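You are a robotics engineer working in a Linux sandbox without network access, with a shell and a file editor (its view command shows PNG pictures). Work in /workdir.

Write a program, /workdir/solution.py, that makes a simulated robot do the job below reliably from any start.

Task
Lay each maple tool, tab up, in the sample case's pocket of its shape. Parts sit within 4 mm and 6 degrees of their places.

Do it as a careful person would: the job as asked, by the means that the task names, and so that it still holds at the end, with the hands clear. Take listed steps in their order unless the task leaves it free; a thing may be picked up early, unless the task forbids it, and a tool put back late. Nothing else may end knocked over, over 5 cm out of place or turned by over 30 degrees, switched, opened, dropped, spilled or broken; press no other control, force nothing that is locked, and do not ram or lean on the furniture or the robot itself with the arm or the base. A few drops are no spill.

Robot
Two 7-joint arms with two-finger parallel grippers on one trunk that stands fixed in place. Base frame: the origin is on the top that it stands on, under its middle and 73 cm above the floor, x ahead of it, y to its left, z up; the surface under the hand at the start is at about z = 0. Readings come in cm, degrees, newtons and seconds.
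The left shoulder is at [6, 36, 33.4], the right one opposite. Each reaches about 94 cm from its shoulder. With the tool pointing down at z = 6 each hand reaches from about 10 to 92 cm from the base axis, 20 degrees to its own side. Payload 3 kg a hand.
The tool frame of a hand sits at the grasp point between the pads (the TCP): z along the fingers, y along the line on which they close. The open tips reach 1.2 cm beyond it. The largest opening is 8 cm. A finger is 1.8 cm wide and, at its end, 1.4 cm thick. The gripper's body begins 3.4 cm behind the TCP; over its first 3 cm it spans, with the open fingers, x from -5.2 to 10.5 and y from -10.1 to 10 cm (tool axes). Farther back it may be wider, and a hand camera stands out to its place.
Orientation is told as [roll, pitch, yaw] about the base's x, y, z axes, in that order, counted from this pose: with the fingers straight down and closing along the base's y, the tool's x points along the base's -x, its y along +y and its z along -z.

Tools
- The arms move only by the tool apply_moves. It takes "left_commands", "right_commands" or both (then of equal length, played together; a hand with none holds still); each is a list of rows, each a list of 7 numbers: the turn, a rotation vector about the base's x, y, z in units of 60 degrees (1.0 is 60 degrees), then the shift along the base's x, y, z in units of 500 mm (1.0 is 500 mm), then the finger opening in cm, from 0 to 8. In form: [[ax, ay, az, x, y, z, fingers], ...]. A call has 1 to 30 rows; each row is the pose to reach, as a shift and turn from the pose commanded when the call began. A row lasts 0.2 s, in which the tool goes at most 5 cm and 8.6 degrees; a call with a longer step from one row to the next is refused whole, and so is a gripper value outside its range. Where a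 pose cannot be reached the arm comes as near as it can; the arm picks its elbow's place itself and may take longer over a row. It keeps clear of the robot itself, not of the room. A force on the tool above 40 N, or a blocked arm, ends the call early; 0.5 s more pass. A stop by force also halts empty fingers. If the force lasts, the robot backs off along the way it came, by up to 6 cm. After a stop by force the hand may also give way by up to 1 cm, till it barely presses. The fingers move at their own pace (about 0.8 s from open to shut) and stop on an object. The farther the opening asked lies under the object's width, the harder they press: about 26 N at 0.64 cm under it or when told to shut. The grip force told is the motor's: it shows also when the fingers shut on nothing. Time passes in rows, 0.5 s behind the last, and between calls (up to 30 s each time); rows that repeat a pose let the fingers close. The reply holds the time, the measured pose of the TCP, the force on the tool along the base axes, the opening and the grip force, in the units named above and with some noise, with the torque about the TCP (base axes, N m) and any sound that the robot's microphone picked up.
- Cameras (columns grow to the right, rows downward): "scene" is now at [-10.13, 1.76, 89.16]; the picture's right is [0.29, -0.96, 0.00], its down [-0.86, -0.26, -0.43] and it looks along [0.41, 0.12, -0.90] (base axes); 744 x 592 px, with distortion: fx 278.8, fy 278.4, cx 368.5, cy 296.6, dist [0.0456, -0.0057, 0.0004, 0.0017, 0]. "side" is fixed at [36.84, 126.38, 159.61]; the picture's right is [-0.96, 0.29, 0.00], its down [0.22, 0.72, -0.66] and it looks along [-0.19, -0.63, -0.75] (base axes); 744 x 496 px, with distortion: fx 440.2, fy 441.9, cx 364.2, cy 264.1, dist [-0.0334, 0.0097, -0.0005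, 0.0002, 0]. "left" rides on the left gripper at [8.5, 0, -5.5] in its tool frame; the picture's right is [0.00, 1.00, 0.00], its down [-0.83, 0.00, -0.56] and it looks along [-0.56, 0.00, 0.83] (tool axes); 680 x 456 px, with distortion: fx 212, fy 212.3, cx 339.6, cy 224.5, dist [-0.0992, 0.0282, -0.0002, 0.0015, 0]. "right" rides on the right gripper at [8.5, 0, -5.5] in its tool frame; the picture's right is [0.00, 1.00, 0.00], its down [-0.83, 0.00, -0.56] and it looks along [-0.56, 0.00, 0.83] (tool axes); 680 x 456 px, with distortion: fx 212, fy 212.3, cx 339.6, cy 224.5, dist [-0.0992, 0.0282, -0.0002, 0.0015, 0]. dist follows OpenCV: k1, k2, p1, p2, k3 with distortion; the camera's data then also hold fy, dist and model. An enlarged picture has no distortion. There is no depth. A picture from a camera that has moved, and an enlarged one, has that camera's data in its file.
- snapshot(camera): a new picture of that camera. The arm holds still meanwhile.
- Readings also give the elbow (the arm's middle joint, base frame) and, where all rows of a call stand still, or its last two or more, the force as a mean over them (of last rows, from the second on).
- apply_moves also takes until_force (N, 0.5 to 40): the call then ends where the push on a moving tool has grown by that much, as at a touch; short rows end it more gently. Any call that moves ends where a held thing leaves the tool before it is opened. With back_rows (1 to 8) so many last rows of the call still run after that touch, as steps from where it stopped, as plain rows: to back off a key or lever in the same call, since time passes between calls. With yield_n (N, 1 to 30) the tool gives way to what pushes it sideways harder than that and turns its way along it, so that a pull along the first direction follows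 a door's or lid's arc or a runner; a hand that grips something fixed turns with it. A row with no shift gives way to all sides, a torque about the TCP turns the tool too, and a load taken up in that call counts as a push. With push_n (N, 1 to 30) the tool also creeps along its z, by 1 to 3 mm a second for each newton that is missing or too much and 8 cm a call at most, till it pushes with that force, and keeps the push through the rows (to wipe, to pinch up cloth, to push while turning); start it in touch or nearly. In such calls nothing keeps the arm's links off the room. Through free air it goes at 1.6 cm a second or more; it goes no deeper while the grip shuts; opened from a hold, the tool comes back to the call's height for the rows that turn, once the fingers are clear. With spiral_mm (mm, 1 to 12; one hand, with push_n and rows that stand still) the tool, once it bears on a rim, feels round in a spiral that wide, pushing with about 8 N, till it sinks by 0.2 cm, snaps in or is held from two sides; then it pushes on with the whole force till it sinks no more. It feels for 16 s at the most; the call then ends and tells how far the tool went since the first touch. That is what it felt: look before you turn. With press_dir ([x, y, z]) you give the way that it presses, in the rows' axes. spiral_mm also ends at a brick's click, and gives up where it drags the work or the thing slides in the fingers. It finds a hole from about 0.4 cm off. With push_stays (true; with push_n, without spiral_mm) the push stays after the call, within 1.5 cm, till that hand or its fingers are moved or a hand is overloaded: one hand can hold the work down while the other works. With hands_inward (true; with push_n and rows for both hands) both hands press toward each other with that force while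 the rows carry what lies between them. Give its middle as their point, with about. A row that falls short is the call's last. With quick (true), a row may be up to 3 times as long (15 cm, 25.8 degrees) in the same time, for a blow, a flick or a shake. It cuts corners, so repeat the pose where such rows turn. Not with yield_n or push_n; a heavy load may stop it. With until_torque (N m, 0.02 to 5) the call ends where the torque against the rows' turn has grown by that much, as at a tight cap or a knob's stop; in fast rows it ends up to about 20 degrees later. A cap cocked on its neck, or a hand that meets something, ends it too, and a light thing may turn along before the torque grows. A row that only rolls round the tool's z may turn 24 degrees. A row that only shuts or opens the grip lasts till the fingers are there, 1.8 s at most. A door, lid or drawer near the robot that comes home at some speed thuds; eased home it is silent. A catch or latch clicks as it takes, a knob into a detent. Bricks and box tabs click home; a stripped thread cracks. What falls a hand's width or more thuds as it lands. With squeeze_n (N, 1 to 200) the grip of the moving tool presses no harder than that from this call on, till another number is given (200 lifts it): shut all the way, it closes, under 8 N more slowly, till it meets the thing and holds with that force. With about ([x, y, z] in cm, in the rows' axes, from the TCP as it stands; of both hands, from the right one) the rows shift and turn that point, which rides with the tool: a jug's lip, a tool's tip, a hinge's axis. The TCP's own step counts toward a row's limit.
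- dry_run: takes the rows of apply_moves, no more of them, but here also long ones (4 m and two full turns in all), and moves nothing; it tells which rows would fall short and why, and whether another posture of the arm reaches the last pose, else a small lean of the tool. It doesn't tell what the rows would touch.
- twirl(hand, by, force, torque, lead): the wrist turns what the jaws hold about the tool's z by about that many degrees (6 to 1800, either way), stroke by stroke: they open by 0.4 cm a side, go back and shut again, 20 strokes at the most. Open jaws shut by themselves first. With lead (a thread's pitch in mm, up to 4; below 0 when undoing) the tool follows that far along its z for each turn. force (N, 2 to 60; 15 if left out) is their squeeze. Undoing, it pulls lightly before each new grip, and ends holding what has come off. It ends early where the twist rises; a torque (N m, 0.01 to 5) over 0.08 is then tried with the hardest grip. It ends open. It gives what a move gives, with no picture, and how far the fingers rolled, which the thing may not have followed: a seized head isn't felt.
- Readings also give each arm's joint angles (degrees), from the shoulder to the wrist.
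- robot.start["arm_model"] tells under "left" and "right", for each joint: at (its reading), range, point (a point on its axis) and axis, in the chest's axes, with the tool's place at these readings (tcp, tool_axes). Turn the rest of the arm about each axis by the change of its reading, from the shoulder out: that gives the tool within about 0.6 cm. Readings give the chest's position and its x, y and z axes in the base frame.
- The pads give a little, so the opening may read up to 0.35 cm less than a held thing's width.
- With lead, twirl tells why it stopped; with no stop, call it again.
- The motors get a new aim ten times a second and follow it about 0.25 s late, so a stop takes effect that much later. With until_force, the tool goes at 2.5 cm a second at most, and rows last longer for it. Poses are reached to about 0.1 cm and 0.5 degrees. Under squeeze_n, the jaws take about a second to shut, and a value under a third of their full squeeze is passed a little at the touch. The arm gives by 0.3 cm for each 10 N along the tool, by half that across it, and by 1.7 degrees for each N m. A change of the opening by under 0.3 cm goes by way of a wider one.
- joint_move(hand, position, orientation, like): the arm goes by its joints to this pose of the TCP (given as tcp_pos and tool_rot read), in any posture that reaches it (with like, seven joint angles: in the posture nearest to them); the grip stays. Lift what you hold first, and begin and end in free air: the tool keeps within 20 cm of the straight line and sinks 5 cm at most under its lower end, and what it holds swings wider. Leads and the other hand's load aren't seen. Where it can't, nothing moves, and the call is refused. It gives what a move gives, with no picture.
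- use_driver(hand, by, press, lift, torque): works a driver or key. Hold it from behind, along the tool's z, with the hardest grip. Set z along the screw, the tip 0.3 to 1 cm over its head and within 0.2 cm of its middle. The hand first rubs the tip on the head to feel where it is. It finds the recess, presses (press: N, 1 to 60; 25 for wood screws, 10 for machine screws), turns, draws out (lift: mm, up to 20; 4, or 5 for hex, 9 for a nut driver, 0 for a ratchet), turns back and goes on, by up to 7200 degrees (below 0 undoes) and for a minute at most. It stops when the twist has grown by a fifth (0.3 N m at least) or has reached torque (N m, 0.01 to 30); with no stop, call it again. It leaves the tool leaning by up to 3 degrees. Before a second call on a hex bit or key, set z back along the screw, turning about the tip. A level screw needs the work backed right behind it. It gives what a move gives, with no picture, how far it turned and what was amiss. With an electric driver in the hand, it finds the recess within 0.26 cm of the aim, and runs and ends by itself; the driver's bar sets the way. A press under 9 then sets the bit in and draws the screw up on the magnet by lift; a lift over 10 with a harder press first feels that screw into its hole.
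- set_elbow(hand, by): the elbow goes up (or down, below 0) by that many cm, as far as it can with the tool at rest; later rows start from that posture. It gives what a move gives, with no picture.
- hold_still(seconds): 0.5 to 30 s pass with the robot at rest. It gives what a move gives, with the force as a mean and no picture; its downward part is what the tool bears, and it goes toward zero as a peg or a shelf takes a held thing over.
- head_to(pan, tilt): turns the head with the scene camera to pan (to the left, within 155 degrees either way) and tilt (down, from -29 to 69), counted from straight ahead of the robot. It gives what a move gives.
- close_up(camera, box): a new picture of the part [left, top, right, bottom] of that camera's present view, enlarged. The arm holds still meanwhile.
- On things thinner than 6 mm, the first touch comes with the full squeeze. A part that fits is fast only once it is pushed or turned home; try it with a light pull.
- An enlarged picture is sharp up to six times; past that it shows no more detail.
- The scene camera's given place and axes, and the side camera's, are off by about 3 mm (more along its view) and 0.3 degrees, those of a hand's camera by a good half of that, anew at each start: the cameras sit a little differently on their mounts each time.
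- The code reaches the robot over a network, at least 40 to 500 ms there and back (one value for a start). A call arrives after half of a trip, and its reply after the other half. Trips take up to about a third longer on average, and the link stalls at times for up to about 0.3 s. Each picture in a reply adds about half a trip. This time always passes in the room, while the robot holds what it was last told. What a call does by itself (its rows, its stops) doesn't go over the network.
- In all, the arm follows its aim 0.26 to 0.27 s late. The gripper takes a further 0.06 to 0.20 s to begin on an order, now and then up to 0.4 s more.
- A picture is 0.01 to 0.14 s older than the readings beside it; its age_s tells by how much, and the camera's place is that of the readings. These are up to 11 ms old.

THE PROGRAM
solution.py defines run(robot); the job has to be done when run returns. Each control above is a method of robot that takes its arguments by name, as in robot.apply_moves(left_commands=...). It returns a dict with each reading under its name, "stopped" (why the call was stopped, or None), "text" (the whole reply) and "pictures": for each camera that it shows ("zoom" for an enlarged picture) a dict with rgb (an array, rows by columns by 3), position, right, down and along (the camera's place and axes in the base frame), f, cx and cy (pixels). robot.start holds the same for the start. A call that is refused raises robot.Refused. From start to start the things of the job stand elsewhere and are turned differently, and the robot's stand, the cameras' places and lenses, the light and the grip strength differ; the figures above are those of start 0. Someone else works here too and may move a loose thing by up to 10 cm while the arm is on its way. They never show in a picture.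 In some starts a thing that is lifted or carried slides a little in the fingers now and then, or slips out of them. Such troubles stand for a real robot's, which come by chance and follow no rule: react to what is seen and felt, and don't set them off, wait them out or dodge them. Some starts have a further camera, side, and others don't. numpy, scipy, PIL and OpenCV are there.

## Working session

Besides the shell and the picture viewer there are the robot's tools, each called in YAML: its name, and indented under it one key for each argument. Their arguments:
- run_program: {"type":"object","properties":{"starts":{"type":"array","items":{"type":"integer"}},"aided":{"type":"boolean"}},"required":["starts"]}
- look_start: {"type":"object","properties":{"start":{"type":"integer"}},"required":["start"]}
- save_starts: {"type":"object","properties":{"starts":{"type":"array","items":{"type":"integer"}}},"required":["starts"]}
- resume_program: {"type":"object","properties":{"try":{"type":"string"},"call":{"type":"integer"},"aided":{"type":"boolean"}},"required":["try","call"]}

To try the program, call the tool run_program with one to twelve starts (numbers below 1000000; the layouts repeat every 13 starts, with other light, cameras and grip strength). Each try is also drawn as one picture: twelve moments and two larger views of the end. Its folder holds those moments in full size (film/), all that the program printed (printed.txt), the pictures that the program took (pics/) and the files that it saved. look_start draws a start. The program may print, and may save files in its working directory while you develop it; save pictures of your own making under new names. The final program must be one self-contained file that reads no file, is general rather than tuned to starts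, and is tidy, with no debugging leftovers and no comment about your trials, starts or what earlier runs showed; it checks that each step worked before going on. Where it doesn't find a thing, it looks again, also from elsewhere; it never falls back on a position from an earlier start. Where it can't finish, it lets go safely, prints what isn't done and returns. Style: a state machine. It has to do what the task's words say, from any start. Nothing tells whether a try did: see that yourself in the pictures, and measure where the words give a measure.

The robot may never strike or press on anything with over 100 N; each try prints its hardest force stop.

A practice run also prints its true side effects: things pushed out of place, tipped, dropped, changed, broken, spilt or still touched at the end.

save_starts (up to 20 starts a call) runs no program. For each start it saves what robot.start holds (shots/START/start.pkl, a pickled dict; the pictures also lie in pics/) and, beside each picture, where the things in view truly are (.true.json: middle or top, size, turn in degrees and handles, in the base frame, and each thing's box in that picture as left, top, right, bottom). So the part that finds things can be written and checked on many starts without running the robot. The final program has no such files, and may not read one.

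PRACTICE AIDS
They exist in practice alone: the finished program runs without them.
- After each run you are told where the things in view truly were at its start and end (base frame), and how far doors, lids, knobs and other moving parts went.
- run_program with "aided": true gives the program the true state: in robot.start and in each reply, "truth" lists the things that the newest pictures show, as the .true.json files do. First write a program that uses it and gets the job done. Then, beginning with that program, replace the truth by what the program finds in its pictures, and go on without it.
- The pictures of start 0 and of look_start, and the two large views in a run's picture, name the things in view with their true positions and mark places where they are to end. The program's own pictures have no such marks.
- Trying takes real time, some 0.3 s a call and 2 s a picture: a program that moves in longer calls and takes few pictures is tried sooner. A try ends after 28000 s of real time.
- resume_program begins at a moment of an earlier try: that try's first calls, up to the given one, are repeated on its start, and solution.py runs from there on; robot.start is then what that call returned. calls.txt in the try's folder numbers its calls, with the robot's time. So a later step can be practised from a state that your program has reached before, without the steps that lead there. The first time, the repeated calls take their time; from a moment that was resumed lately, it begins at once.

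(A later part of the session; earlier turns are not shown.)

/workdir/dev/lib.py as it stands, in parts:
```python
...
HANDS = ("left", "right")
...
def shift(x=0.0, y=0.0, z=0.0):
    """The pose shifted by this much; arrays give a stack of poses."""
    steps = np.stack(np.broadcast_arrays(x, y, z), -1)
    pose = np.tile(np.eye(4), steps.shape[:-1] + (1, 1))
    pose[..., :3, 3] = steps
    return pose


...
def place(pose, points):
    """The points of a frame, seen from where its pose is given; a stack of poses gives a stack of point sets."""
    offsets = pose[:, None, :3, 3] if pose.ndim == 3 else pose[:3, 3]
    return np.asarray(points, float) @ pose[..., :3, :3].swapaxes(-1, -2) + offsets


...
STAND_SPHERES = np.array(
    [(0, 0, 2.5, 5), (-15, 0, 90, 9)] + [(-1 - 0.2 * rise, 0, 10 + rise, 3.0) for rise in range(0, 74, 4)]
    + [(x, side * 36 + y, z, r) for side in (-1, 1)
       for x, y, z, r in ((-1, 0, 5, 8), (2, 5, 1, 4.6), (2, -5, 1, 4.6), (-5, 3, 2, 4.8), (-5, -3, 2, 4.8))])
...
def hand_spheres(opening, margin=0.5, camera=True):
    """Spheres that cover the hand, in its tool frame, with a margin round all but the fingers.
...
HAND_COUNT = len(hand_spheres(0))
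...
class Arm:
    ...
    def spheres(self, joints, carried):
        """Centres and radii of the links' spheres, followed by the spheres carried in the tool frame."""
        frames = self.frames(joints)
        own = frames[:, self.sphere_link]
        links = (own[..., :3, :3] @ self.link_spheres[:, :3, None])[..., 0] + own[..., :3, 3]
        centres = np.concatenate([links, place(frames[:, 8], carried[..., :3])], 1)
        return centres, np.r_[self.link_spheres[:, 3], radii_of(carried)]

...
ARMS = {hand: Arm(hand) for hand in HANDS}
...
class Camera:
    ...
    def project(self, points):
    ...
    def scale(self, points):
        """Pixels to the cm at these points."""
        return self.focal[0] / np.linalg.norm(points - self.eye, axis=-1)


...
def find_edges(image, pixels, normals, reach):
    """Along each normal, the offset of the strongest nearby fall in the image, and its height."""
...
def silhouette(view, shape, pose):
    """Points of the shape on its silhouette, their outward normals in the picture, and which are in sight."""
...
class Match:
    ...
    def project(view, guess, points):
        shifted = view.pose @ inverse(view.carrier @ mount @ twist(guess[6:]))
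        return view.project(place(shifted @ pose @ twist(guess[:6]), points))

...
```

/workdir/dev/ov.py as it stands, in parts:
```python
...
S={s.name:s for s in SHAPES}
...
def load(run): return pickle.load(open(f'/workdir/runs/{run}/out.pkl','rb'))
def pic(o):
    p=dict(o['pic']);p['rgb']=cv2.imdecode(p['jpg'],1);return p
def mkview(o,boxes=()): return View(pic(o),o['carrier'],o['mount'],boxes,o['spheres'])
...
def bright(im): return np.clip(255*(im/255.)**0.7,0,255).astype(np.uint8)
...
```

```bash
cd /workdir && n=$(grep -n "SETBACK seat" runs/013_start4/log.txt | cut -d: -f1); sed -n "$((n-75)),$((n+30))p" runs/013_start4/log.txt | grep -v close_up | sed 's/ None//; s/  */ /g' | cut -c1-210
```

```text
 # STATE approach dusting brush
418 640.5 apply_moves left {'rows': 2, 'last': [0.0, 0.0, 0.0, 0.0, 0.0, 0.0, 2.6]} -> [28.43, 0.19, 12.64] [-0.3, 22.5, -0.2] [18.8, 9.2, 33.4, 142.5, 18.1, 45.2, 37.7] 2.62 [-1.2, -0.2, -0.1] ["left joints al
419 642.8 joint_move left {'position': [40.2, -25.1, 20.5], 'orientation': [-17.6, 12.0, -6.3], 'like': [40.4, 32.8, 19.6, 96.0, 13.4, 47.1, 43.4]} -> [40.22, -25.18, 20.43] [-17.5, 12.3, -6.5] [40.2, 33.1, 19.
420 644.4 joint_move left {'position': [42.2, -33.0, 14.8], 'orientation': [-11.4, 3.7, -7.8], 'like': [55.8, 50.6, 7.0, 71.2, 5.8, 51.7, 49.2]} -> [42.15, -32.98, 14.74] [-11.4, 3.9, -7.7] [55.8, 50.8, 7.0, 71
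421 645.5 joint_move left {'position': [41.9, -31.5, 7.0], 'orientation': [-0.0, -0.0, -8.6], 'like': [62.0, 58.9, -0.0, 65.5, 0.0, 55.5, 53.4]} -> [41.86, -31.51, 7.07] [-0.2, 0.0, -8.5] [61.1, 58.8, 1.4, 65.8
 # fit dusting brush view 162 ag 1.00 seen 1.00 moved [ 0.11 0.01 0. 0. 0. -0.26] err [-0.01 0.08 0. 0. 0. 0.14] tilt 0
 # STATE grasp dusting brush
dry left {'rows': 22, 'last': [0.14, -0.16, -81.43, -11.59, 23.31, 0.55, 2.6]} every row is in reach
423 646.8 apply_moves left {'rows': 1, 'last': [0.2, -0.03, -0.36, 0.16, 0.04, -1.67, 2.6]} -> [42.02, -31.46, 5.33] [0.3, 0.0, -9.0] [61.1, 61.1, 1.3, 64.1, -1.6, 55.2, 53.6] 2.62 [-0.7, -0.1, -0.1] ["left joi
424 648.5 apply_moves left {'rows': 5, 'last': [-0.3, 0.05, 0.14, -0.0, -0.01, -2.33, 2.6], 'until_force': 6.0} -> [42.05, -31.47, 3.04] [-0.2, -0.1, -9.0] [61.0, 63.5, 1.4, 63.4, -1.5, 53.0, 53.5] 2.62 [-0.6, 
425 649.9 apply_moves left {'rows': 2, 'last': [0.0, 0.0, 0.0, 0.0, 0.0, 0.0, 0.0]} -> [42.06, -31.47, 3.04] [-0.2, -0.1, -9.0] [61.0, 63.5, 1.4, 63.4, -1.5, 52.9, 53.5] 0.73 [-0.1, 0.2, 0.1] ["left joints allo
 # fit dusting brush view 163 ag 0.84 seen 0.81 moved [-0.38 0.14 0. 0. -0. -0.09] err [-0.3 0.09 0.08 -0.4 0.06 -0.23] tilt 0
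427 651.7 apply_moves left {'rows': 4, 'last': [0.21, 0.07, 0.14, -0.04, 0.0, 3.96, 0.0]} -> [42.05, -31.46, 6.93] [0.3, -0.1, -8.5] [61.1, 59.2, 1.3, 65.1, -1.6, 55.9, 54.2] 0.73 [0.5, 0.0, -1.2] ["left joints
 # STATE carry dusting brush
428 656.0 apply_moves left {'rows': 18, 'last': [-0.23, 0.22, -33.84, -4.89, 11.4, 5.49, 0.0]} -> [37.13, -20.11, 12.41] [-0.2, 0.3, -42.5] [53.1, 31.8, 8.4, 106.3, -6.2, 42.6, 22.3] 0.73 [-0.1, -0.2, -0.4] ["l
 # drift [-0.4 0.2 0.5 -0.2 -0. 0.3 -0.2] elbow 0.1
429 660.2 apply_moves left {'rows': 18, 'last': [-0.2, -0.31, -47.43, -6.86, 11.91, 0.01, 0.0]} -> [30.27, -8.15, 12.44] [0.1, -0.2, -89.6] [41.6, 14.0, 18.8, 136.8, -8.9, 30.0, -22.1] 0.73 [0.0, 0.7, -0.1] ["l
 # drift [-0.4 -0.1 0.4 0.2 -0.2 -0.3 0.4] elbow 0.1
 # STATE seat dusting brush
 # fit dusting brush view 164 ag 0.85 seen 0.81 moved [-0. -0.01 -0. 0. -0. 0.13] err [ 0.06 0.38 0.09 -0.1 0.1 0.3 ] tilt 0
 # fit dusting brush view 164 SLID ag 0.92 seen 0.78 moved [-0. -0.09 0.11 2.03 0.01 0.12] err [0.06 0.3 0.2 1.93 0.11 0.29] tilt 0
431 662.4 apply_moves left {'rows': 5, 'last': [0.1, -0.1, -0.24, -0.08, -0.39, -3.03, 0.0], 'until_force': 6.0} -> [30.15, -8.52, 9.43] [0.1, -0.2, -90.1] [45.4, 18.4, 14.9, 136.0, -10.6, 26.3, -21.1] 0.73 [0.
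 # fit dusting brush view 165 ag 0.85 seen 0.82 moved [-0. 0.08 0. -0. -0. -0.04] err [ 0.02 0.39 0.08 -0.1 0.1 -0.23] tilt 0
 # fit dusting brush view 165 SLID ag 0.95 seen 0.75 moved [ 0. 0.07 0.25 2.88 0.02 -0.04] err [ 0.02 0.37 0.33 2.78 0.12 -0.24] tilt 0
433 663.6 apply_moves left {'rows': 1, 'last': [-2.78, -0.12, 0.3, 0.04, 0.05, -0.67, 0.0]} -> [30.24, -8.45, 8.77] [0.1, -2.7, -90.1] [44.4, 19.2, 15.3, 137.4, -9.9, 22.0, -22.2] 0.73 [-0.2, -0.5, 0.2] ["left 
434 665.0 apply_moves left {'rows': 10, 'last': [-0.28, -0.12, 0.31, -0.05, -0.02, -1.94, 0.0], 'until_force': 3.0} -> [30.22, -8.55, 8.48] [0.1, -3.0, -90.2] [44.4, 19.7, 15.3, 137.4, -10.0, 21.3, -22.2] 0.75 
435 665.9 apply_moves left {'rows': 1, 'last': [0.02, -0.12, 0.41, -0.03, 0.08, 0.5, 0.0]} -> [30.21, -8.37, 8.95] [0.6, -3.0, -89.4] [44.8, 18.7, 14.9, 137.9, -10.3, 21.4, -21.0] 0.75 [0.8, 0.0, -1.1] ["left j
 # fit dusting brush view 166 ag 0.92 seen 0.74 moved [-0.01 -0.11 0. -0. 0. -0.03] err [ 0.12 0.19 0.17 -0.01 -0.38 -0.54] tilt 3
 # fit dusting brush view 166 SLID ag 0.96 seen 0.75 moved [-0.02 0.07 0.22 0.3 0.03 -0. ] err [ 0.11 0.36 0.39 0.29 -0.35 -0.52] tilt 3
437 667.8 apply_moves left {'rows': 10, 'last': [0.01, 0.38, -0.39, -0.01, 0.01, -2.0, 0.0], 'until_force': 3.0} -> [30.2, -8.41, 8.41] [0.3, -3.0, -89.5] [44.7, 19.6, 14.9, 137.7, -10.4, 20.9, -21.1] 0.75 [0.0
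438 668.7 apply_moves left {'rows': 1, 'last': [0.02, 0.08, -0.27, 0.0, 0.05, 0.57, 0.0]} -> [30.18, -8.4, 8.94] [0.3, -3.0, -90.0] [44.3, 18.8, 15.4, 137.8, -9.9, 21.6, -22.0] 0.75 [-0.7, -0.1, -0.1] ["left jo
 # fit dusting brush view 167 ag 0.93 seen 0.75 moved [ 0. -0.01 0. -0. 0. 0.02] err [ 0.05 0.25 0.16 -0.02 -0.08 -0.14] tilt 3
 # fit dusting brush view 167 SLID ag 0.94 seen 0.76 moved [0. 0.15 0.2 0.18 0.02 0.01] err [ 0.05 0.41 0.36 0.16 -0.06 -0.14] tilt 3
440 669.8 apply_moves left {'rows': 1, 'last': [0.02, 0.08, 0.21, 0.02, 0.04, -0.06, 0.0]} -> [30.18, -8.4, 8.93] [0.3, -3.0, -89.9] [44.3, 18.8, 15.4, 137.8, -10.0, 21.6, -21.9] 0.75 [-1.0, 0.0, -0.6] ["left j
441 670.7 apply_moves left {'rows': 1, 'last': [0.01, 0.06, 0.09, 0.02, 0.04, -0.04, 0.0]} -> [30.27, -8.32, 8.92] [-0.2, -2.9, -89.5] [43.7, 18.8, 15.9, 137.7, -9.1, 21.9, -22.4] 0.75 [0.7, 0.6, -0.1] ["left j
442 671.6 apply_moves left {'rows': 1, 'last': [-0.05, -0.25, -0.16, -0.04, -0.02, -0.02, 0.0]} -> [30.15, -8.3, 8.79] [0.3, -2.9, -89.4] [44.4, 18.9, 15.2, 138.0, -10.0, 21.4, -21.4] 0.75 [-0.4, 0.1, -0.1] ["l
443 672.5 apply_moves left {'rows': 1, 'last': [-0.05, 0.05, -0.23, 0.03, -0.03, 0.05, 0.0]} -> [30.17, -8.31, 8.91] [0.3, -2.9, -90.0] [44.2, 18.7, 15.4, 138.0, -10.0, 21.5, -22.0] 0.75 [-0.4, -0.4, 0.3] ["lef
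444 674.2 apply_moves left {'rows': 10, 'last': [-0.08, 0.08, 0.21, 0.03, -0.05, -1.96, 0.0], 'until_force': 3.0} -> [30.21, -8.4, 8.34] [0.3, -2.9, -90.0] [44.5, 19.7, 15.1, 137.6, -10.5, 21.0, -21.6] 0.75 [0.
445 675.1 apply_moves left {'rows': 1, 'last': [-0.08, 0.08, 0.21, -0.01, 0.04, 0.64, 0.0]} -> [30.22, -8.32, 9.01] [0.3, -2.9, -89.9] [44.1, 18.6, 15.6, 137.9, -9.9, 21.7, -22.0] 0.75 [-0.3, 0.5, -0.8] ["left 
 # fit dusting brush view 168 ag 0.86 seen 0.75 moved [-0. -0. 0. -0. 0. -0.01] err [ 0.09 0.23 0.13 0.08 -0.08 -0.05] tilt 4
 # fit dusting brush view 168 SLID ag 0.95 seen 0.77 moved [-0.01 0.13 0.22 -0.26 0.07 -0.02] err [ 0.09 0.36 0.34 -0.18 -0.01 -0.06] tilt 4
447 676.2 apply_moves left {'rows': 1, 'last': [-0.08, 0.08, 0.12, -0.02, -0.18, -0.13, 0.0]} -> [30.18, -8.59, 8.92] [-0.2, -3.0, -89.4] [43.9, 19.1, 15.9, 137.4, -9.3, 22.0, -22.0] 0.75 [0.6, -0.6, -0.1] ["le
448 677.1 apply_moves left {'rows': 1, 'last': [0.02, -0.34, -0.28, 0.02, 0.07, -0.03, 0.0]} -> [30.18, -8.47, 8.89] [0.3, -2.9, -89.9] [44.2, 18.9, 15.5, 137.7, -10.1, 21.7, -21.8] 0.75 [-0.3, 0.1, 0.2] ["left
449 678.7 apply_moves left {'rows': 10, 'last': [-0.08, 0.08, 0.12, 0.02, -0.03, -1.94, 0.0], 'until_force': 3.0} -> [30.21, -8.46, 8.34] [0.3, -3.0, -90.0] [44.4, 19.8, 15.2, 137.5, -10.6, 21.0, -21.5] 0.75 [0
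450 679.5 apply_moves left {'rows': 1, 'last': [0.02, 0.08, 0.22, -0.01, -0.04, 0.64, 0.0]} -> [30.2, -8.42, 9.0] [0.3, -3.0, -89.4] [44.2, 18.7, 15.6, 137.8, -10.0, 21.8, -21.4] 0.75 [0.2, -0.4, -0.6] ["left j
 # fit dusting brush view 169 ag 0.85 seen 0.74 moved [-0. 0. 0. -0. 0. 0.] err [ 0.09 0.23 0.12 -0.02 -0.08 -0.55] tilt 4
 # fit dusting brush view 169 SLID ag 0.95 seen 0.78 moved [-0. 0.13 0.23 -0.31 0.06 -0.01] err [ 0.08 0.36 0.35 -0.32 -0.02 -0.56] tilt 4
452 680.7 apply_moves left {'rows': 1, 'last': [0.32, 0.02, -0.38, 0.0, 0.07, -0.33, 0.0]} -> [30.22, -8.45, 8.69] [0.3, -3.0, -90.0] [44.2, 19.2, 15.4, 137.6, -10.4, 21.4, -21.7] 0.75 [0.3, -0.1, 0.5] ["left j
453 681.6 apply_moves left {'rows': 1, 'last': [0.26, 0.01, 0.18, -0.01, 0.08, -0.02, 0.0]} -> [30.2, -8.34, 8.69] [0.3, -2.4, -89.9] [44.4, 19.2, 15.3, 137.5, -10.6, 22.0, -21.4] 0.75 [1.0, -0.2, 0.4] ["left j
454 682.9 apply_moves left {'rows': 10, 'last': [-0.28, 0.01, 0.12, 0.0, -0.01, -1.95, 0.0], 'until_force': 3.0} -> [30.23, -8.39, 8.38] [0.3, -2.5, -90.0] [44.5, 19.7, 15.1, 137.4, -10.8, 21.5, -21.3] 0.75 [0.
455 683.8 apply_moves left {'rows': 1, 'last': [-0.18, 0.01, 0.22, -0.03, 0.04, 0.49, 0.0]} -> [30.17, -8.24, 8.84] [0.3, -2.5, -89.5] [44.3, 18.8, 15.4, 137.8, -10.3, 22.1, -21.2] 0.75 [0.7, 0.1, -0.4] ["left 
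 # fit dusting brush view 170 ag 0.95 seen 0.77 moved [ 0. -0.08 0. -0. 0. 0. ] err [ 0.05 0.28 0.26 0.18 -0.01 0.34] tilt 3
 # fit dusting brush view 170 SLID ag 0.95 seen 0.78 moved [-0. 0.02 0.13 0.01 0.07 -0.01] err [0.05 0.38 0.39 0.19 0.06 0.33] tilt 3
457 684.9 apply_moves left {'rows': 1, 'last': [-0.18, 0.01, -0.28, 0.18, -0.17, -0.07, 0.0]} -> [30.31, -8.45, 8.73] [0.3, -3.1, -90.0] [43.9, 19.2, 15.6, 137.6, -10.2, 21.4, -22.0] 0.75 [0.0, 0.0, -0.2] ["lef
458 685.8 apply_moves left {'rows': 1, 'last': [0.34, 0.01, 0.18, 0.04, 0.03, 0.04, 0.0]} -> [30.32, -8.42, 8.86] [0.3, -2.5, -89.5] [44.3, 19.1, 15.3, 137.3, -10.4, 22.2, -21.2] 0.75 [0.2, -0.6, -1.0] ["left j
459 687.4 apply_moves left {'rows': 11, 'last': [-0.18, 0.01, -0.28, 0.03, 0.01, -2.02, 0.0], 'until_force': 3.0} -> [30.37, -8.43, 8.35] [0.3, -2.6, -89.5] [44.4, 19.9, 15.0, 137.2, -10.8, 21.5, -21.0] 0.75 [0
460 688.2 apply_moves left {'rows': 1, 'last': [-0.08, 0.01, -0.28, -0.02, 0.02, 0.52, 0.0]} -> [30.35, -8.42, 8.89] [0.3, -2.6, -90.1] [44.0, 19.0, 15.6, 137.4, -10.4, 22.2, -21.8] 0.75 [-0.1, 0.2, 0.0] ["left
 # fit dusting brush view 171 ag 0.95 seen 0.76 moved [ 0. -0. 0. -0. 0. 0.03] err [ 0.01 0.29 0.21 0.08 -0.01 -0.23] tilt 4
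 # fit dusting brush view 171 SLID ag 0.96 seen 0.78 moved [-0. 0.09 0.14 -0.17 0.05 -0. ] err [ 0.01 0.39 0.36 -0.1 0.04 -0.26] tilt 4
462 689.4 apply_moves left {'rows': 1, 'last': [-0.08, 0.01, 0.29, -0.3, 0.01, -0.12, 0.0]} -> [30.11, -8.4, 8.77] [0.4, -2.6, -90.0] [44.4, 19.0, 15.4, 137.7, -10.7, 21.8, -21.2] 0.75 [1.5, 0.9, 0.4] ["left jo
463 690.2 apply_moves left {'rows': 1, 'last': [-0.06, 0.09, 0.15, -0.04, -0.01, 0.0, 0.0]} -> [30.12, -8.4, 8.76] [0.1, -2.6, -89.4] [44.2, 19.1, 15.6, 137.6, -10.3, 22.0, -21.1] 0.75 [3.1, -0.1, -1.3] ["left 
464 691.3 apply_moves left {'rows': 1, 'last': [-0.05, -0.11, -0.24, -0.04, -0.01, 0.01, 0.0]} -> [30.11, -8.43, 8.76] [0.4, -2.9, -89.7] [44.3, 19.0, 15.4, 137.8, -10.6, 21.5, -21.0] 0.75 [2.7, -0.9, -1.3] ["l
465 692.1 apply_moves left {'rows': 1, 'last': [0.13, 0.07, -0.07, -0.03, 0.01, 0.01, 0.0]} -> [30.09, -8.42, 8.77] [0.5, -2.9, -89.7] [44.4, 19.0, 15.3, 137.8, -10.8, 21.4, -20.8] 0.75 [5.1, -0.2, 0.0] ["left 
466 693.4 apply_moves left {'rows': 10, 'last': [0.22, 0.21, -0.12, -0.04, 0.01, -1.93, 0.0], 'until_force': 3.0} -> [30.09, -8.41, 8.7] [0.4, -2.8, -89.7] [44.3, 19.1, 15.5, 137.8, -10.7, 21.4, -21.0] 0.75 [3.
467 694.5 apply_moves left {'rows': 1, 'last': [0.12, 0.11, -0.11, -0.03, -0.0, 0.51, 0.0]} -> [29.86, -8.37, 9.15] [-0.1, -2.8, -90.1] [43.5, 18.4, 16.5, 138.0, -9.5, 22.3, -22.3] 0.76 [0.9, -0.2, -0.2] ["left
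 # SETBACK seat the dusting brush does not go into its pocket
 # STATE recover dusting brush
 # STATE take_back dusting brush
468 695.7 apply_moves left {'rows': 3, 'last': [0.0, 0.0, 0.0, 0.0, 0.0, 3.22, 0.0]} -> [29.91, -8.39, 12.45] [0.0, -2.5, -90.1] [42.1, 13.6, 18.5, 138.2, -6.8, 26.9, -24.1] 0.76 [-0.2, 0.3, 0.7] ["left joints 
 # PLAN dusting brush left w 0.8 gcost 0.0 slant 0 to [ 42.44 -32.07 0. ] [ 42. 14. 18. 138. -7. 27. -24.] level cpu 1.1
 # STATE carry dusting brush
469 701.1 apply_moves left {'rows': 18, 'last': [1.17, -1.23, -91.56, 3.97, -10.65, -0.07, 0.0]} -> [33.86, -19.02, 12.32] [0.0, -0.9, 178.7] [32.8, 32.7, 31.7, 111.3, -23.4, 42.9, -103.3] 0.76 [-0.2, -0.1, -0.
 # drift [-0.7 0.2 0.8 -0. -0.8 0.1 0.9] elbow 0.2
470 705.4 apply_moves left {'rows': 18, 'last': [-0.5, -0.8, -61.07, 9.65, -15.08, -5.32, 0.0]} -> [43.56, -34.14, 7.12] [0.1, 0.0, 117.5] [47.4, 74.2, 33.6, 44.2, -34.7, 68.7, -170.7] 0.76 [0.1, -1.0, 0.7] ["l
 # drift [ 0. 0. -0.1 -0.2 0.3 0.1 -0.4] elbow 0.0
 # STATE set_down dusting brush
471 710.5 apply_moves left {'rows': 23, 'last': [2.29, 1.41, 0.26, -0.09, 0.25, -4.57, 0.0], 'until_force': 3.0} -> [43.38, -33.87, 3.18] [0.2, -2.3, 117.6] [55.0, 81.7, 21.8, 30.8, -22.8, 72.0, -175.8] 0.71 [0
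 # STATE release dusting brush
472 711.7 apply_moves left {'rows': 2, 'last': [0.0, 0.0, 0.0, 0.0, 0.0, 0.0, 1.7]} -> [43.37, -33.87, 3.18] [0.2, -2.3, 117.6] [55.0, 81.7, 21.8, 30.7, -22.8, 72.0, -175.8] 1.75 [-0.4, -0.6, 0.6] ["left joints
473 713.2 apply_moves left {'rows': 4, 'last': [0.0, 0.0, 0.0, 0.0, 0.0, 4.0, 1.7]} -> [43.39, -33.92, 7.23] [0.1, -2.2, 117.6] [53.0, 74.4, 22.7, 39.0, -22.9, 71.8, -174.5] 1.75 [-1.0, 0.5, -0.9] ["left joints
 # fit dusting brush view 172 ag 0.96 seen 1.00 moved [-0.15 0.11 0. -0. 0. -0.11] err [-0.01 -0.16 0. -0. 0. 0.52] tilt 0
 # STATE choose dusting brush
 # PLAN dusting brush left w 0.8 gcost 0.0 slant 0 to [ 30.28 -10.5 4.62] [62. 69. 0. 47. 0. 64. -1.] level cpu 1.2
 # STATE approach dusting brush
475 715.9 apply_moves left {'rows': 2, 'last': [0.0, 0.0, 0.0, 0.0, 0.0, 0.0, 2.6]} -> [43.43, -33.91, 7.24] [0.1, -2.2, 117.6] [53.0, 74.4, 22.6, 38.9, -22.9, 71.8, -174.6] 2.61 [0.8, 0.6, 0.5] ["left joints a
476 720.2 joint_move left {'position': [46.3, -35.1, 12.2], 'orientation': [2.3, -3.8, -100.5], 'like': [58.0, 68.7, 5.5, 41.0, -4.7, 66.1, -38.9]} -> [46.37, -35.14, 12.23] [2.4, -4.0, -100.5] [57.2, 68.5, 7.3
477 721.9 joint_move left {'position': [43.4, -34.0, 7.0], 'orientation': [0.0, -0.0, -62.5], 'like': [61.9, 68.7, 0.0, 47.5, 0.0, 63.8, -0.6]} -> [43.33, -34.03, 6.93] [0.1, -0.2, -62.2] [60.9, 68.4, 2.1, 48.1
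 # fit dusting brush view 173 ag 1.00 seen 1.00 moved [ 0.04 0.2 0. 0. 0. -0.05] err [0.04 0.04 0. 0. 0. 0.47] tilt 0
 # STATE grasp dusting brush
dry left {'rows': 22, 'last': [-0.2, 0.23, 152.27, -13.06, 25.83, 0.69, 2.6]} left hand would fall short: row 19, 20 (row 19: the arm would meet the robot's body; short by 0.1 cm and 18.0 degrees; another postu
 # SETBACK grasp left hand would fall short: row 19, 20 (row 19: the arm would meet the robot's body; short by 0.1 cm and 18.0 degrees; another posture of the arm reaches the last pose)
 # STATE recover dusting brush
 # STATE let_go dusting brush
479 724.6 apply_moves left {'rows': 4, 'last': [0.0, 0.0, 0.0, 0.0, 0.0, 4.0, 2.6], 'until_force': 6.0} -> [43.39, -34.0, 10.96] [0.1, -0.2, -62.4] [60.8, 64.3, 2.3, 49.8, -2.3, 65.8, 0.4] 2.61 [0.8, 0.2, 0.2] 
```

```bash
cd /workdir && for r in 013_start4 013_start0; do n=$(grep -n "SETBACK approach" runs/$r/log.txt | cut -d: -f1); sed -n "$((n-12)),$((n+2))p" runs/$r/log.txt | grep -v close_up | sed 's/ None//; s/  */ /g' | cut -c1-300; done
```

```text
 # PLAN tape measure left w 0.8 gcost 3.3 slant 40 to [35.48 -0.03 4.62] [-94. 50. 76. 170. -48. 60. 59.] level cpu 0.5
 # STATE approach tape measure
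301 451.6 apply_moves left {'rows': 2, 'last': [0.0, 0.0, 0.0, 0.0, 0.0, 0.0, 2.6]} -> [34.32, -10.64, 12.35] [-0.1, 0.0, -90.1] [19.1, 24.1, 38.7, 127.3, -25.5, 36.3, -13.7] 2.63 [0.9, 0.2, 0.2] ["left joints allow a turn about the tool's z of: [220.0, -150.0]"]
302 453.7 joint_move left {'position': [32.8, -6.8, 18.7], 'orientation': [7.5, -15.2, -67.1], 'like': [30.0, 2.4, 26.6, 146.0, -20.2, 16.5, 9.0]} -> [32.85, -6.82, 18.73] [7.3, -15.3, -66.8] [27.8, 2.4, 28.8, 146.0, -20.3, 16.5, 9.3] 2.63 [-0.1, -0.4, 0.0] 
303 455.5 joint_move left {'position': [41.0, 23.4, 22.3], 'orientation': [21.3, -18.8, -25.2], 'like': [-2.9, -29.8, 29.6, 170.0, -22.3, 19.5, 23.9]} -> [40.96, 23.41, 22.29] [21.3, -18.9, -25.0] [-2.8, -29.8, 29.4, 170.1, -22.7, 19.4, 24.5] 2.63 [0.4, -0.3, -0.8] 
304 457.9 joint_move left {'position': [33.6, 66.4, 27.7], 'orientation': [20.9, 5.0, 76.2], 'like': [-23.2, -11.1, -18.0, 137.2, -18.5, 70.9, 43.7]} -> [33.53, 66.4, 27.7] [21.0, 5.2, 76.5] [-23.6, -10.9, -17.6, 137.0, -18.2, 71.2, 43.7] 2.63 [-0.2, -1.1, -0.6] 
305 460.3 joint_move left {'position': [29.8, 48.9, 11.2], 'orientation': [44.5, 30.9, 53.2], 'like': [-55.9, 13.0, 39.0, 147.1, -27.0, 76.1, 46.1]} -> [29.74, 48.89, 11.16] [44.9, 31.0, 53.4] [-52.3, 12.8, 35.5, 147.0, -26.4, 76.0, 45.7] 2.63 [-0.5, 0.4, -0.4] 
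306 462.9 joint_move left {'position': [28.1, 31.9, 14.1], 'orientation': [19.9, 37.2, 8.4], 'like': [-88.5, 37.2, 95.9, 157.0, -35.6, 81.3, 48.6]} -> [28.09, 31.97, 14.09] [20.0, 37.2, 8.7] [-88.7, 36.2, 96.1, 157.0, -34.9, 80.8, 48.1] 2.63 [-0.1, 0.1, 0.4] 
REFUSED joint_move left {'position': [20.7, 27.5, 7.3], 'orientation': [0.0, 40.0, 14.8], 'like': [-93.5, 49.8, 75.9, 170.0, -47.8, 60.2, 59.0]} it found no way there; nothing moved
REFUSED joint_move left {'position': [20.7, 27.5, 7.3], 'orientation': [0.0, 40.0, 14.8], 'like': [-93.5, 49.8, 75.9, 170.0, -47.8, 60.2, 59.0]} it found no way there; nothing moved
REFUSED joint_move left {'position': [20.7, 27.5, 7.3], 'orientation': [0.0, 40.0, 14.8], 'like': [-93.5, 49.8, 75.9, 170.0, -47.8, 60.2, 59.0]} it found no way there; nothing moved
REFUSED joint_move left {'position': [20.7, 27.5, 7.3], 'orientation': [0.0, 40.0, 14.8], 'like': [-93.5, 49.8, 75.9, 170.0, -47.8, 60.2, 59.0]} it found no way there; nothing moved
 # SETBACK approach the left arm found no way to [21. 28. 7.]
 # STATE recover tape measure
 # STATE let_go tape measure
223 snapshot scene {} -> 
 # missing [] puzzles []
 # STATE choose 
 # PLAN ring spanner left w 0.8 gcost 0.8 slant 10 to [16.65 75.7 0. ] [-124. 25. 72. 170. -83. 14. -7.] level cpu 3.5
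 # STATE approach ring spanner
224 404.5 apply_moves left {'rows': 2, 'last': [0.0, 0.0, 0.0, 0.0, 0.0, 0.0, 2.6]} -> [14.23, 82.8, 39.97] [-0.1, 0.1, 79.8] [-77.7, -14.9, -2.2, 124.9, -0.5, 70.1, 0.2] 2.62 [0.2, 0.0, 0.3] ["left joints allow a turn about the tool's z of: [250.0, -120.0]"]
225 406.5 joint_move left {'position': [22.2, 77.5, 18.2], 'orientation': [18.6, 16.0, 41.6], 'like': [-96.5, 1.8, 34.6, 140.7, -31.5, 50.9, 0.1]} -> [22.31, 77.49, 18.24] [19.0, 16.1, 41.9] [-87.4, 1.7, 25.7, 140.7, -31.6, 50.9, 0.5] 2.62 [-0.5, 0.6, 1.5] 
226 408.7 joint_move left {'position': [35.0, 58.1, 8.4], 'orientation': [6.8, 7.9, -12.6], 'like': [-115.3, 18.4, 71.4, 156.4, -62.6, 31.6, 0.1]} -> [35.04, 58.14, 8.39] [6.8, 8.0, -12.9] [-115.3, 18.8, 71.5, 156.3, -62.9, 32.0, 0.1] 2.62 [0.6, 1.1, 0.3] 
REFUSED joint_move left {'position': [32.1, 45.8, 7.1], 'orientation': [0.0, -10.0, -36.0], 'like': [-124.3, 25.1, 71.7, 170.0, -83.3, 13.9, -7.2]} it found no way there; nothing moved
REFUSED joint_move left {'position': [32.1, 45.8, 7.1], 'orientation': [0.0, -10.0, -36.0], 'like': [-124.3, 25.1, 71.7, 170.0, -83.3, 13.9, -7.2]} it found no way there; nothing moved
REFUSED joint_move left {'position': [32.1, 45.8, 7.1], 'orientation': [0.0, -10.0, -36.0], 'like': [-124.3, 25.1, 71.7, 170.0, -83.3, 13.9, -7.2]} it found no way there; nothing moved
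REFUSED joint_move left {'position': [32.1, 45.8, 7.1], 'orientation': [0.0, -10.0, -36.0], 'like': [-124.3, 25.1, 71.7, 170.0, -83.3, 13.9, -7.2]} it found no way there; nothing moved
 # SETBACK approach the left arm found no way to [32. 46. 7.]
 # STATE recover ring spanner
 # STATE let_go ring spanner
```

```bash
cd /workdir/dev && export OMP_NUM_THREADS=1 OPENBLAS_NUM_THREADS=1 && cat > selfc.py <<'E'
import re,glob,sys
from lib import *
np.set_printoptions(precision=1,suppress=True,linewidth=170)
ok=[];bad=[]
for f in glob.glob('/workdir/runs/*/log.txt'):
    for l in open(f):
        m=re.match(r'\d+ \S+ (joint_move|apply_moves) (left|right) .*?-> \[.*?\] \[.*?\] (\[.*?\])',l)
        if m: ok.append((m.group(2),eval(m.group(3))))
        m=re.match(r"REFUSED joint_move (left|right) .*'like': (\[.*?\])",l)
        if m and (m.group(1),eval(m.group(2)),f) not in bad: bad.append((m.group(1),eval(m.group(2)),f))
def gaps(hand,q):
    arm=ARMS[hand];c,r=arm.spheres(q,hand_spheres(3,0));link=np.r_[arm.sphere_link,[8]*HAND_COUNT]
    out={}
    for a in range(0,4):
        for b in range(max(a+2,4),9):
            d=np.linalg.norm(c[:,link==a][:,:,None]-c[:,link==b][:,None],axis=-1)-r[link==a][:,None]-r[link==b]
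            out[a,b]=d.min((1,2))
    for a in (4,5):
        for b in (7,8):
            d=np.linalg.norm(c[:,link==a][:,:,None]-c[:,link==b][:,None],axis=-1)-r[link==a][:,None]-r[link==b]
            out[a,b]=d.min((1,2))
    for b in range(3,9):
        out['z',b]=(c[:,link==b][...,2]-r[link==b]).min(1)
        out['stand',b]=(np.linalg.norm(c[:,link==b][:,:,None]-STAND_SPHERES[:,:3],axis=-1)-r[link==b][:,None]-STAND_SPHERES[:,3]).min((1,2))
    return out
G=[gaps(h,np.array([q for hh,q in ok if hh==h])) for h in HANDS]
B=[gaps(h,np.array([q])) for h,q,f in bad]
for b in bad: print(b)
for k in G[0]:
    v=np.sort(np.r_[G[0][k],G[1][k]]);print(k,v[[0,5,30]],np.array([b[k][0] for b in B]))
E
python selfc.py; python ov.py 013_start4 162 163 164 172
```

```text
('right', [33.1, -62.7, 62.3, 10.5, -19.4, 140.6, 107.3], '/workdir/runs/012_start2/log.txt')
('right', [68.0, -31.6, -73.7, 170.0, -59.8, 35.5, 51.3], '/workdir/runs/009_start9/log.txt')
('left', [-93.5, 49.8, 75.9, 170.0, -47.8, 60.2, 59.0], '/workdir/runs/013_start4/log.txt')
('left', [22.5, -60.6, -0.3, 145.3, -7.5, 32.2, -175.0], '/workdir/runs/012_start0/log.txt')
('left', [-124.3, 25.1, 71.7, 170.0, -83.3, 13.9, -7.2], '/workdir/runs/013_start0/log.txt')
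(0, 4) [25.6 30.1 33.7] [38.4 37.5 32.1 39.9 35.7]
(0, 5) [ 9.9 11.7 16.2] [50.7 17.1 15.5 44.  10.3]
(0, 6) [14.6 15.5 17.8] [73.9 21.3 16.1 48.1 16.1]
(0, 7) [13.2 13.9 15.6] [75.9 22.3 14.  55.7 17.4]
(0, 8) [6.  6.5 8.3] [67.3 13.8  7.6 54.8 12.6]
(1, 4) [15.3 15.5 16. ] [21.9 14.  19.4 21.2 19.4]
(1, 5) [ 4.8  5.1 10. ] [36.6  0.   9.3 21.7  4.5]
(1, 6) [8.  9.3 9.7] [60.5  5.7 11.8 26.3 11.8]
(1, 7) [13.2 13.6 15. ] [61.1 14.1 13.2 35.2 15.7]
(1, 8) [5.6 5.9 8.6] [52.6 12.3  6.9 35.7 11.8]
(2, 4) [5.4 5.4 5.4] [5.4 5.4 5.4 5.4 5.4]
(2, 5) [4.1 4.9 6.7] [19.4  5.6 -0.5 12.7 -3.5]
(2, 6) [ 5.9  7.2 10. ] [43.3 15.4  5.6 26.1  5.8]
(2, 7) [14.1 16.2 17.5] [44.2 22.2 12.3 35.2 12.2]
(2, 8) [ 6.3 10.4 13.2] [35.7 19.3 10.4 35.8 11. ]
(3, 5) [6.1 6.1 6.2] [6.  6.2 6.2 6.3 6.2]
(3, 6) [22.3 22.7 23.9] [28.8 24.  24.  29.  24. ]
(3, 7) [31.2 31.7 33.6] [28.7 34.5 33.6 40.3 32.9]
(3, 8) [23.1 25.8 29. ] [20.  35.5 31.8 43.8 33.5]
(4, 7) [22.2 23.4 24.7] [20.2 28.9 29.1 28.8 27.5]
(4, 8) [15.6 19.7 22.2] [12.5 29.2 27.1 32.4 31.2]
(5, 7) [1.9 1.9 1.9] [1.9 1.9 1.9 1.9 1.9]
(5, 8) [0.7 0.7 0.7] [0.9 4.7 4.2 4.5 3.5]
('z', 3) [25.8 32.2 39. ] [37.3 45.8 41.3 38.  47. ]
('stand', 3) [3.6 5.9 9.6] [26.7 34.  31.8 27.  34.6]
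('z', 4) [22.7 30.2 37.1] [47.  50.1 39.3 50.6 46.4]
('stand', 4) [ 3.3  4.8 11. ] [37.  42.6 37.3 33.  39.7]
('z', 5) [13.3 13.9 17.8] [50.7 27.2 23.3 59.7 20.6]
('stand', 5) [1.2 1.4 2.3] [49.3 23.8 22.4 26.  16.4]
('z', 6) [11.1 11.8 15.1] [63.8 26.7 17.4 62.9 21. ]
('stand', 6) [5.6 6.8 8.9] [58.  28.2 23.1 32.8 21.7]
('z', 7) [ 7.1  7.8 10.2] [70.4 20.8 12.8 67.6 15.7]
('stand', 7) [ 8.1  9.  11.5] [52.2 29.1 20.5 39.8 23.7]
('z', 8) [0.6 1.6 1.7] [65.3 10.8  5.9 63.7  5.8]
('stand', 8) [2.9 3.6 5.7] [42.2 20.4 13.  37.9 18.6]
```

View /workdir/v/a.png

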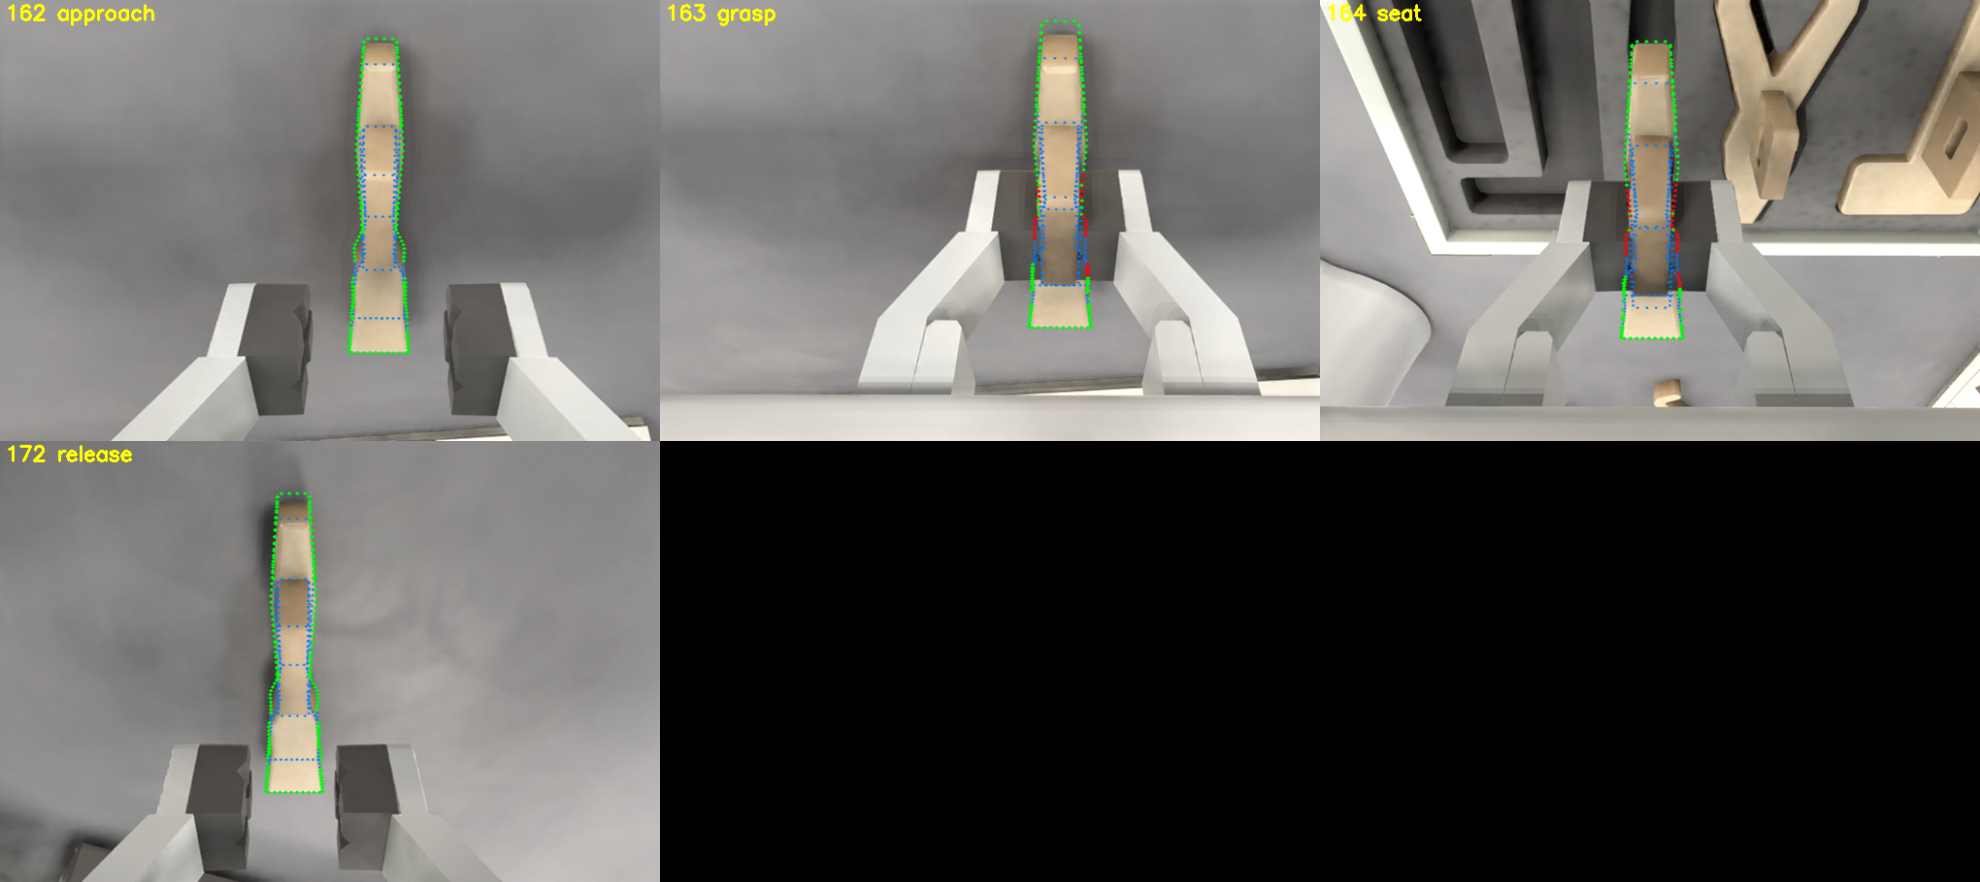

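```bash
cd /workdir/dev && export OMP_NUM_THREADS=1 OPENBLAS_NUM_THREADS=1 && cat > t5.py <<'E'
from ov import *
O=load('013_start4')
for i in (163,):
    o=O[i];v=mkview(o);name,p0,p1,a,s=o['fits'][0];sh=S[name]
    pts,n,seen=silhouette(v,sh,p0);pts,n=pts[seen],n[seen]
    px=v.project(place(p0,pts));sc=v.scale(place(p0,sh.tab))
    off,st=find_edges(v.wood,px,n,0.7*sc)
    J=((v.project(place(p0@shift(0.01),pts))-px)*n).sum(1)/0.01/sc
    print(sc)
    for r in np.c_[pts,px,off,st,J]:
        if abs(r[-1])>0.08 or abs(r[5])>3: print(r)
    im=np.hstack([bright(pic(o)['rgb']),np.dstack([np.uint8(v.wood*255)]*3)])
    cv2.imwrite('/workdir/v/a.png',cv2.resize(np.hstack([im[:,250:550],im[:,930:1230]])[...,::-1],None,fx=2,fy=2))
E
python t5.py
```

```text
43.405281188697366
[  4.62   0.94   0.03 437.31 286.16  -3.67   0.44  -0.07]
[  4.42   0.93   0.03 436.92 283.02  -7.52   0.93  -0.07]
[ -2.65   0.58   0.03 431.34 130.83   7.41   0.9    0.04]
[ -2.84   0.59   0.03 431.85 125.14   6.51   0.9    0.04]
[ -3.04   0.6    0.03 432.37 119.34   5.86   0.87   0.04]
[ -3.24   0.59   0.03 432.41 113.44   5.37   0.91  -0.07]
[ -3.43   0.58   0.03 431.95 107.43   5.62   0.81  -0.08]
[ -3.63   0.56   0.03 431.49 101.31   5.38   0.91  -0.08]
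[ -3.83   0.54   0.03 431.01  95.06   5.57   0.93  -0.08]
[ -4.02   0.53   0.03 430.53  88.7    5.64   0.89  -0.08]
[ -4.22   0.51   0.03 430.04  82.21   5.88   0.94  -0.08]
[ -4.42   0.5    0.03 429.54  75.58   5.67   0.9   -0.08]
[ -4.62   0.48   0.03 429.02  68.83   5.94   0.93  -0.08]
[ -4.81   0.47   0.03 428.5   61.93   5.32   0.9   -0.08]
[ -5.01   0.45   0.03 427.97  54.9    5.42   0.95  -0.08]
[ -5.21   0.43   0.03 427.42  47.72   5.23   0.97  -0.08]
[ -5.4    0.42   0.03 426.87  40.38   4.68   0.99  -0.08]
[ -5.5    0.31   0.03 421.96  36.66   2.56   1.    -0.88]
[ -5.5    0.1    0.03 412.72  36.67   2.45   1.    -0.88]
[ -5.5   -0.1    0.03 403.48  36.67   2.54   1.    -0.88]
[ -5.5   -0.31   0.03 394.23  36.68  -0.16   0.9   -0.88]
[ -5.4   -0.42   0.03 389.38  40.41  -3.23   0.95  -0.08]
[ -5.21  -0.43   0.03 388.92  47.74  -2.46   0.97  -0.08]
[ -5.01  -0.45   0.03 388.47  54.93  -2.02   0.95  -0.08]
[ -4.81  -0.47   0.03 388.03  61.96  -1.96   0.92  -0.08]
[  4.42  -0.93   0.03 382.55 283.05  -9.09   0.86  -0.07]
[  5.4    1.02   1.47 440.88 342.03 -30.38   0.    -0.07]
[  4.82   0.96   1.47 439.7  333.23   3.9    0.96  -0.07]
[  4.62   0.94   1.47 439.3  330.21   4.24   0.94  -0.07]
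[  4.03   0.89   1.47 438.05 320.88   5.     1.    -0.07]
[  2.5    0.82   1.47 437.35 294.36   4.05   0.93   0.  ]
[  2.31   0.82   1.47 437.54 290.87   3.27   0.88  -0.  ]
[  1.93   0.82   1.47 437.93 283.71  -8.58   0.93  -0.  ]
[ -2.65   0.58   1.47 433.44 174.55   3.65   0.74   0.04]
[ -2.84   0.59   1.47 434.02 168.69   3.7    0.98   0.04]
[ -3.04   0.6    1.47 434.62 162.7    4.16   0.94   0.04]
[ -3.24   0.59   1.47 434.68 156.59   4.62   0.92  -0.08]
[ -3.43   0.58   1.47 434.2  150.36   5.32   0.96  -0.08]
[ -3.63   0.56   1.47 433.71 143.99   5.45   0.95  -0.08]
[ -3.83   0.54   1.47 433.2  137.49   5.93   0.88  -0.09]
[ -4.02   0.53   1.47 432.69 130.84   6.01   0.87  -0.09]
[ -4.22   0.51   1.47 432.16 124.05   6.19   0.91  -0.09]
[ -4.42   0.5    1.47 431.62 117.1    6.31   0.94  -0.09]
[ -4.81   0.47   1.47 430.51 102.73   6.52   0.93  -0.09]
[ -5.01   0.45   1.47 429.93  95.3    6.63   0.95  -0.09]
[ -5.21   0.43   1.47 429.34  87.69   6.71   0.92  -0.09]
[ -5.4    0.42   1.47 428.74  79.9    7.04   0.89  -0.09]
[ -5.4   -0.42   1.47 386.49  79.92  -1.88   0.94  -0.09]
[ -5.21  -0.43   1.47 386.01  87.72  -1.95   0.9   -0.09]
[ -5.01  -0.45   1.47 385.54  95.33  -1.49   0.98  -0.09]
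[ -4.81  -0.47   1.47 385.08 102.76  -1.83   0.9   -0.09]
[ -4.62  -0.48   1.47 384.63 110.03  -2.     0.94  -0.09]
[ -4.42  -0.5    1.47 384.19 117.13  -1.84   0.91  -0.09]
[ -4.22  -0.51   1.47 383.76 124.08  -1.88   0.91  -0.09]
[ -4.02  -0.53   1.47 383.34 130.87  -2.07   0.9   -0.09]
[ -3.83  -0.54   1.47 382.93 137.52  -1.66   0.83  -0.09]
[ -3.63  -0.56   1.47 382.52 144.03  -1.31   0.89  -0.08]
[ -3.43  -0.58   1.47 382.13 150.39  -1.25   0.78  -0.08]
[ -3.24  -0.59   1.47 381.74 156.63  -2.05   0.85  -0.08]
[ -2.84  -0.59   1.47 382.59 168.72  -3.03   0.87   0.04]
[  1.75  -0.79   1.47 381.38 280.23 -10.58   0.79  -0.26]
[  1.93  -0.82   1.47 380.48 283.75 -11.23   0.91  -0.  ]
[  5.21  -1.     1.47 378.78 339.18 -30.38   0.    -0.07]
[  5.4   -1.02   1.47 378.44 342.07 -30.38   0.    -0.07]
[  5.5   -0.93   1.47 381.41 343.5   -7.4    0.77   0.34]
[  5.5   -0.72   1.47 387.69 343.5   -5.81   0.91   0.34]
[  5.5   -0.52   1.47 393.97 343.49  -5.59   0.92   0.34]
[  5.5   -0.31   1.47 400.25 343.49  -5.6    0.92   0.34]
[  5.5   -0.1    1.47 406.53 343.49  -5.46   0.95   0.34]
[  5.5    0.1    1.47 412.81 343.48  -5.33   0.96   0.34]
[  5.5    0.31   1.47 419.09 343.48  -5.2    0.96   0.34]
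[  5.5    0.52   1.47 425.37 343.47  -5.22   0.96   0.34]
[  5.5    0.72   1.47 431.65 343.47  -5.17   0.96   0.34]
[  5.5    0.93   1.47 437.93 343.46  -4.96   0.95   0.34]
[  5.5    1.03   0.53 439.69 314.22   3.04   0.91  -0.04]
[  5.5    1.03   1.13 440.56 332.56   3.11   0.93  -0.04]
[  5.5    1.03   1.43 441.01 342.16 -30.38   0.    -0.04]
[ -5.5    0.41   0.23 426.82  41.57   4.9    1.    -0.06]
[ -5.5    0.41   0.53 427.18  49.25   5.68   0.92  -0.06]
[ -5.5    0.41   0.83 427.56  57.3    6.21   0.96  -0.06]
[ -5.5    0.41   1.13 427.96  65.78   6.35   0.94  -0.06]
[ -5.5   -0.41   0.23 389.25  41.6   -2.91   0.99  -0.09]
[ -5.5   -0.41   0.53 388.69  49.27  -2.55   1.    -0.1 ]
[ -5.5   -0.41   0.83 388.1   57.33  -2.16   0.95  -0.1 ]
[ -5.5   -0.41   1.13 387.48  65.81  -1.89   0.95  -0.1 ]
[ -5.5   -0.41   1.43 386.83  74.73  -1.95   0.91  -0.1 ]
[  5.5   -1.03   1.43 378.34 342.2  -30.38   0.    -0.05]
[ -3.5    0.4    3.47 428.95 227.01   5.04   0.4   -0.  ]
[ -3.7    0.4    3.47 429.16 220.27   5.22   0.34  -0.  ]
[ -3.8   -0.4    3.2  386.01 204.57   0.98   0.67  -0.08]
```

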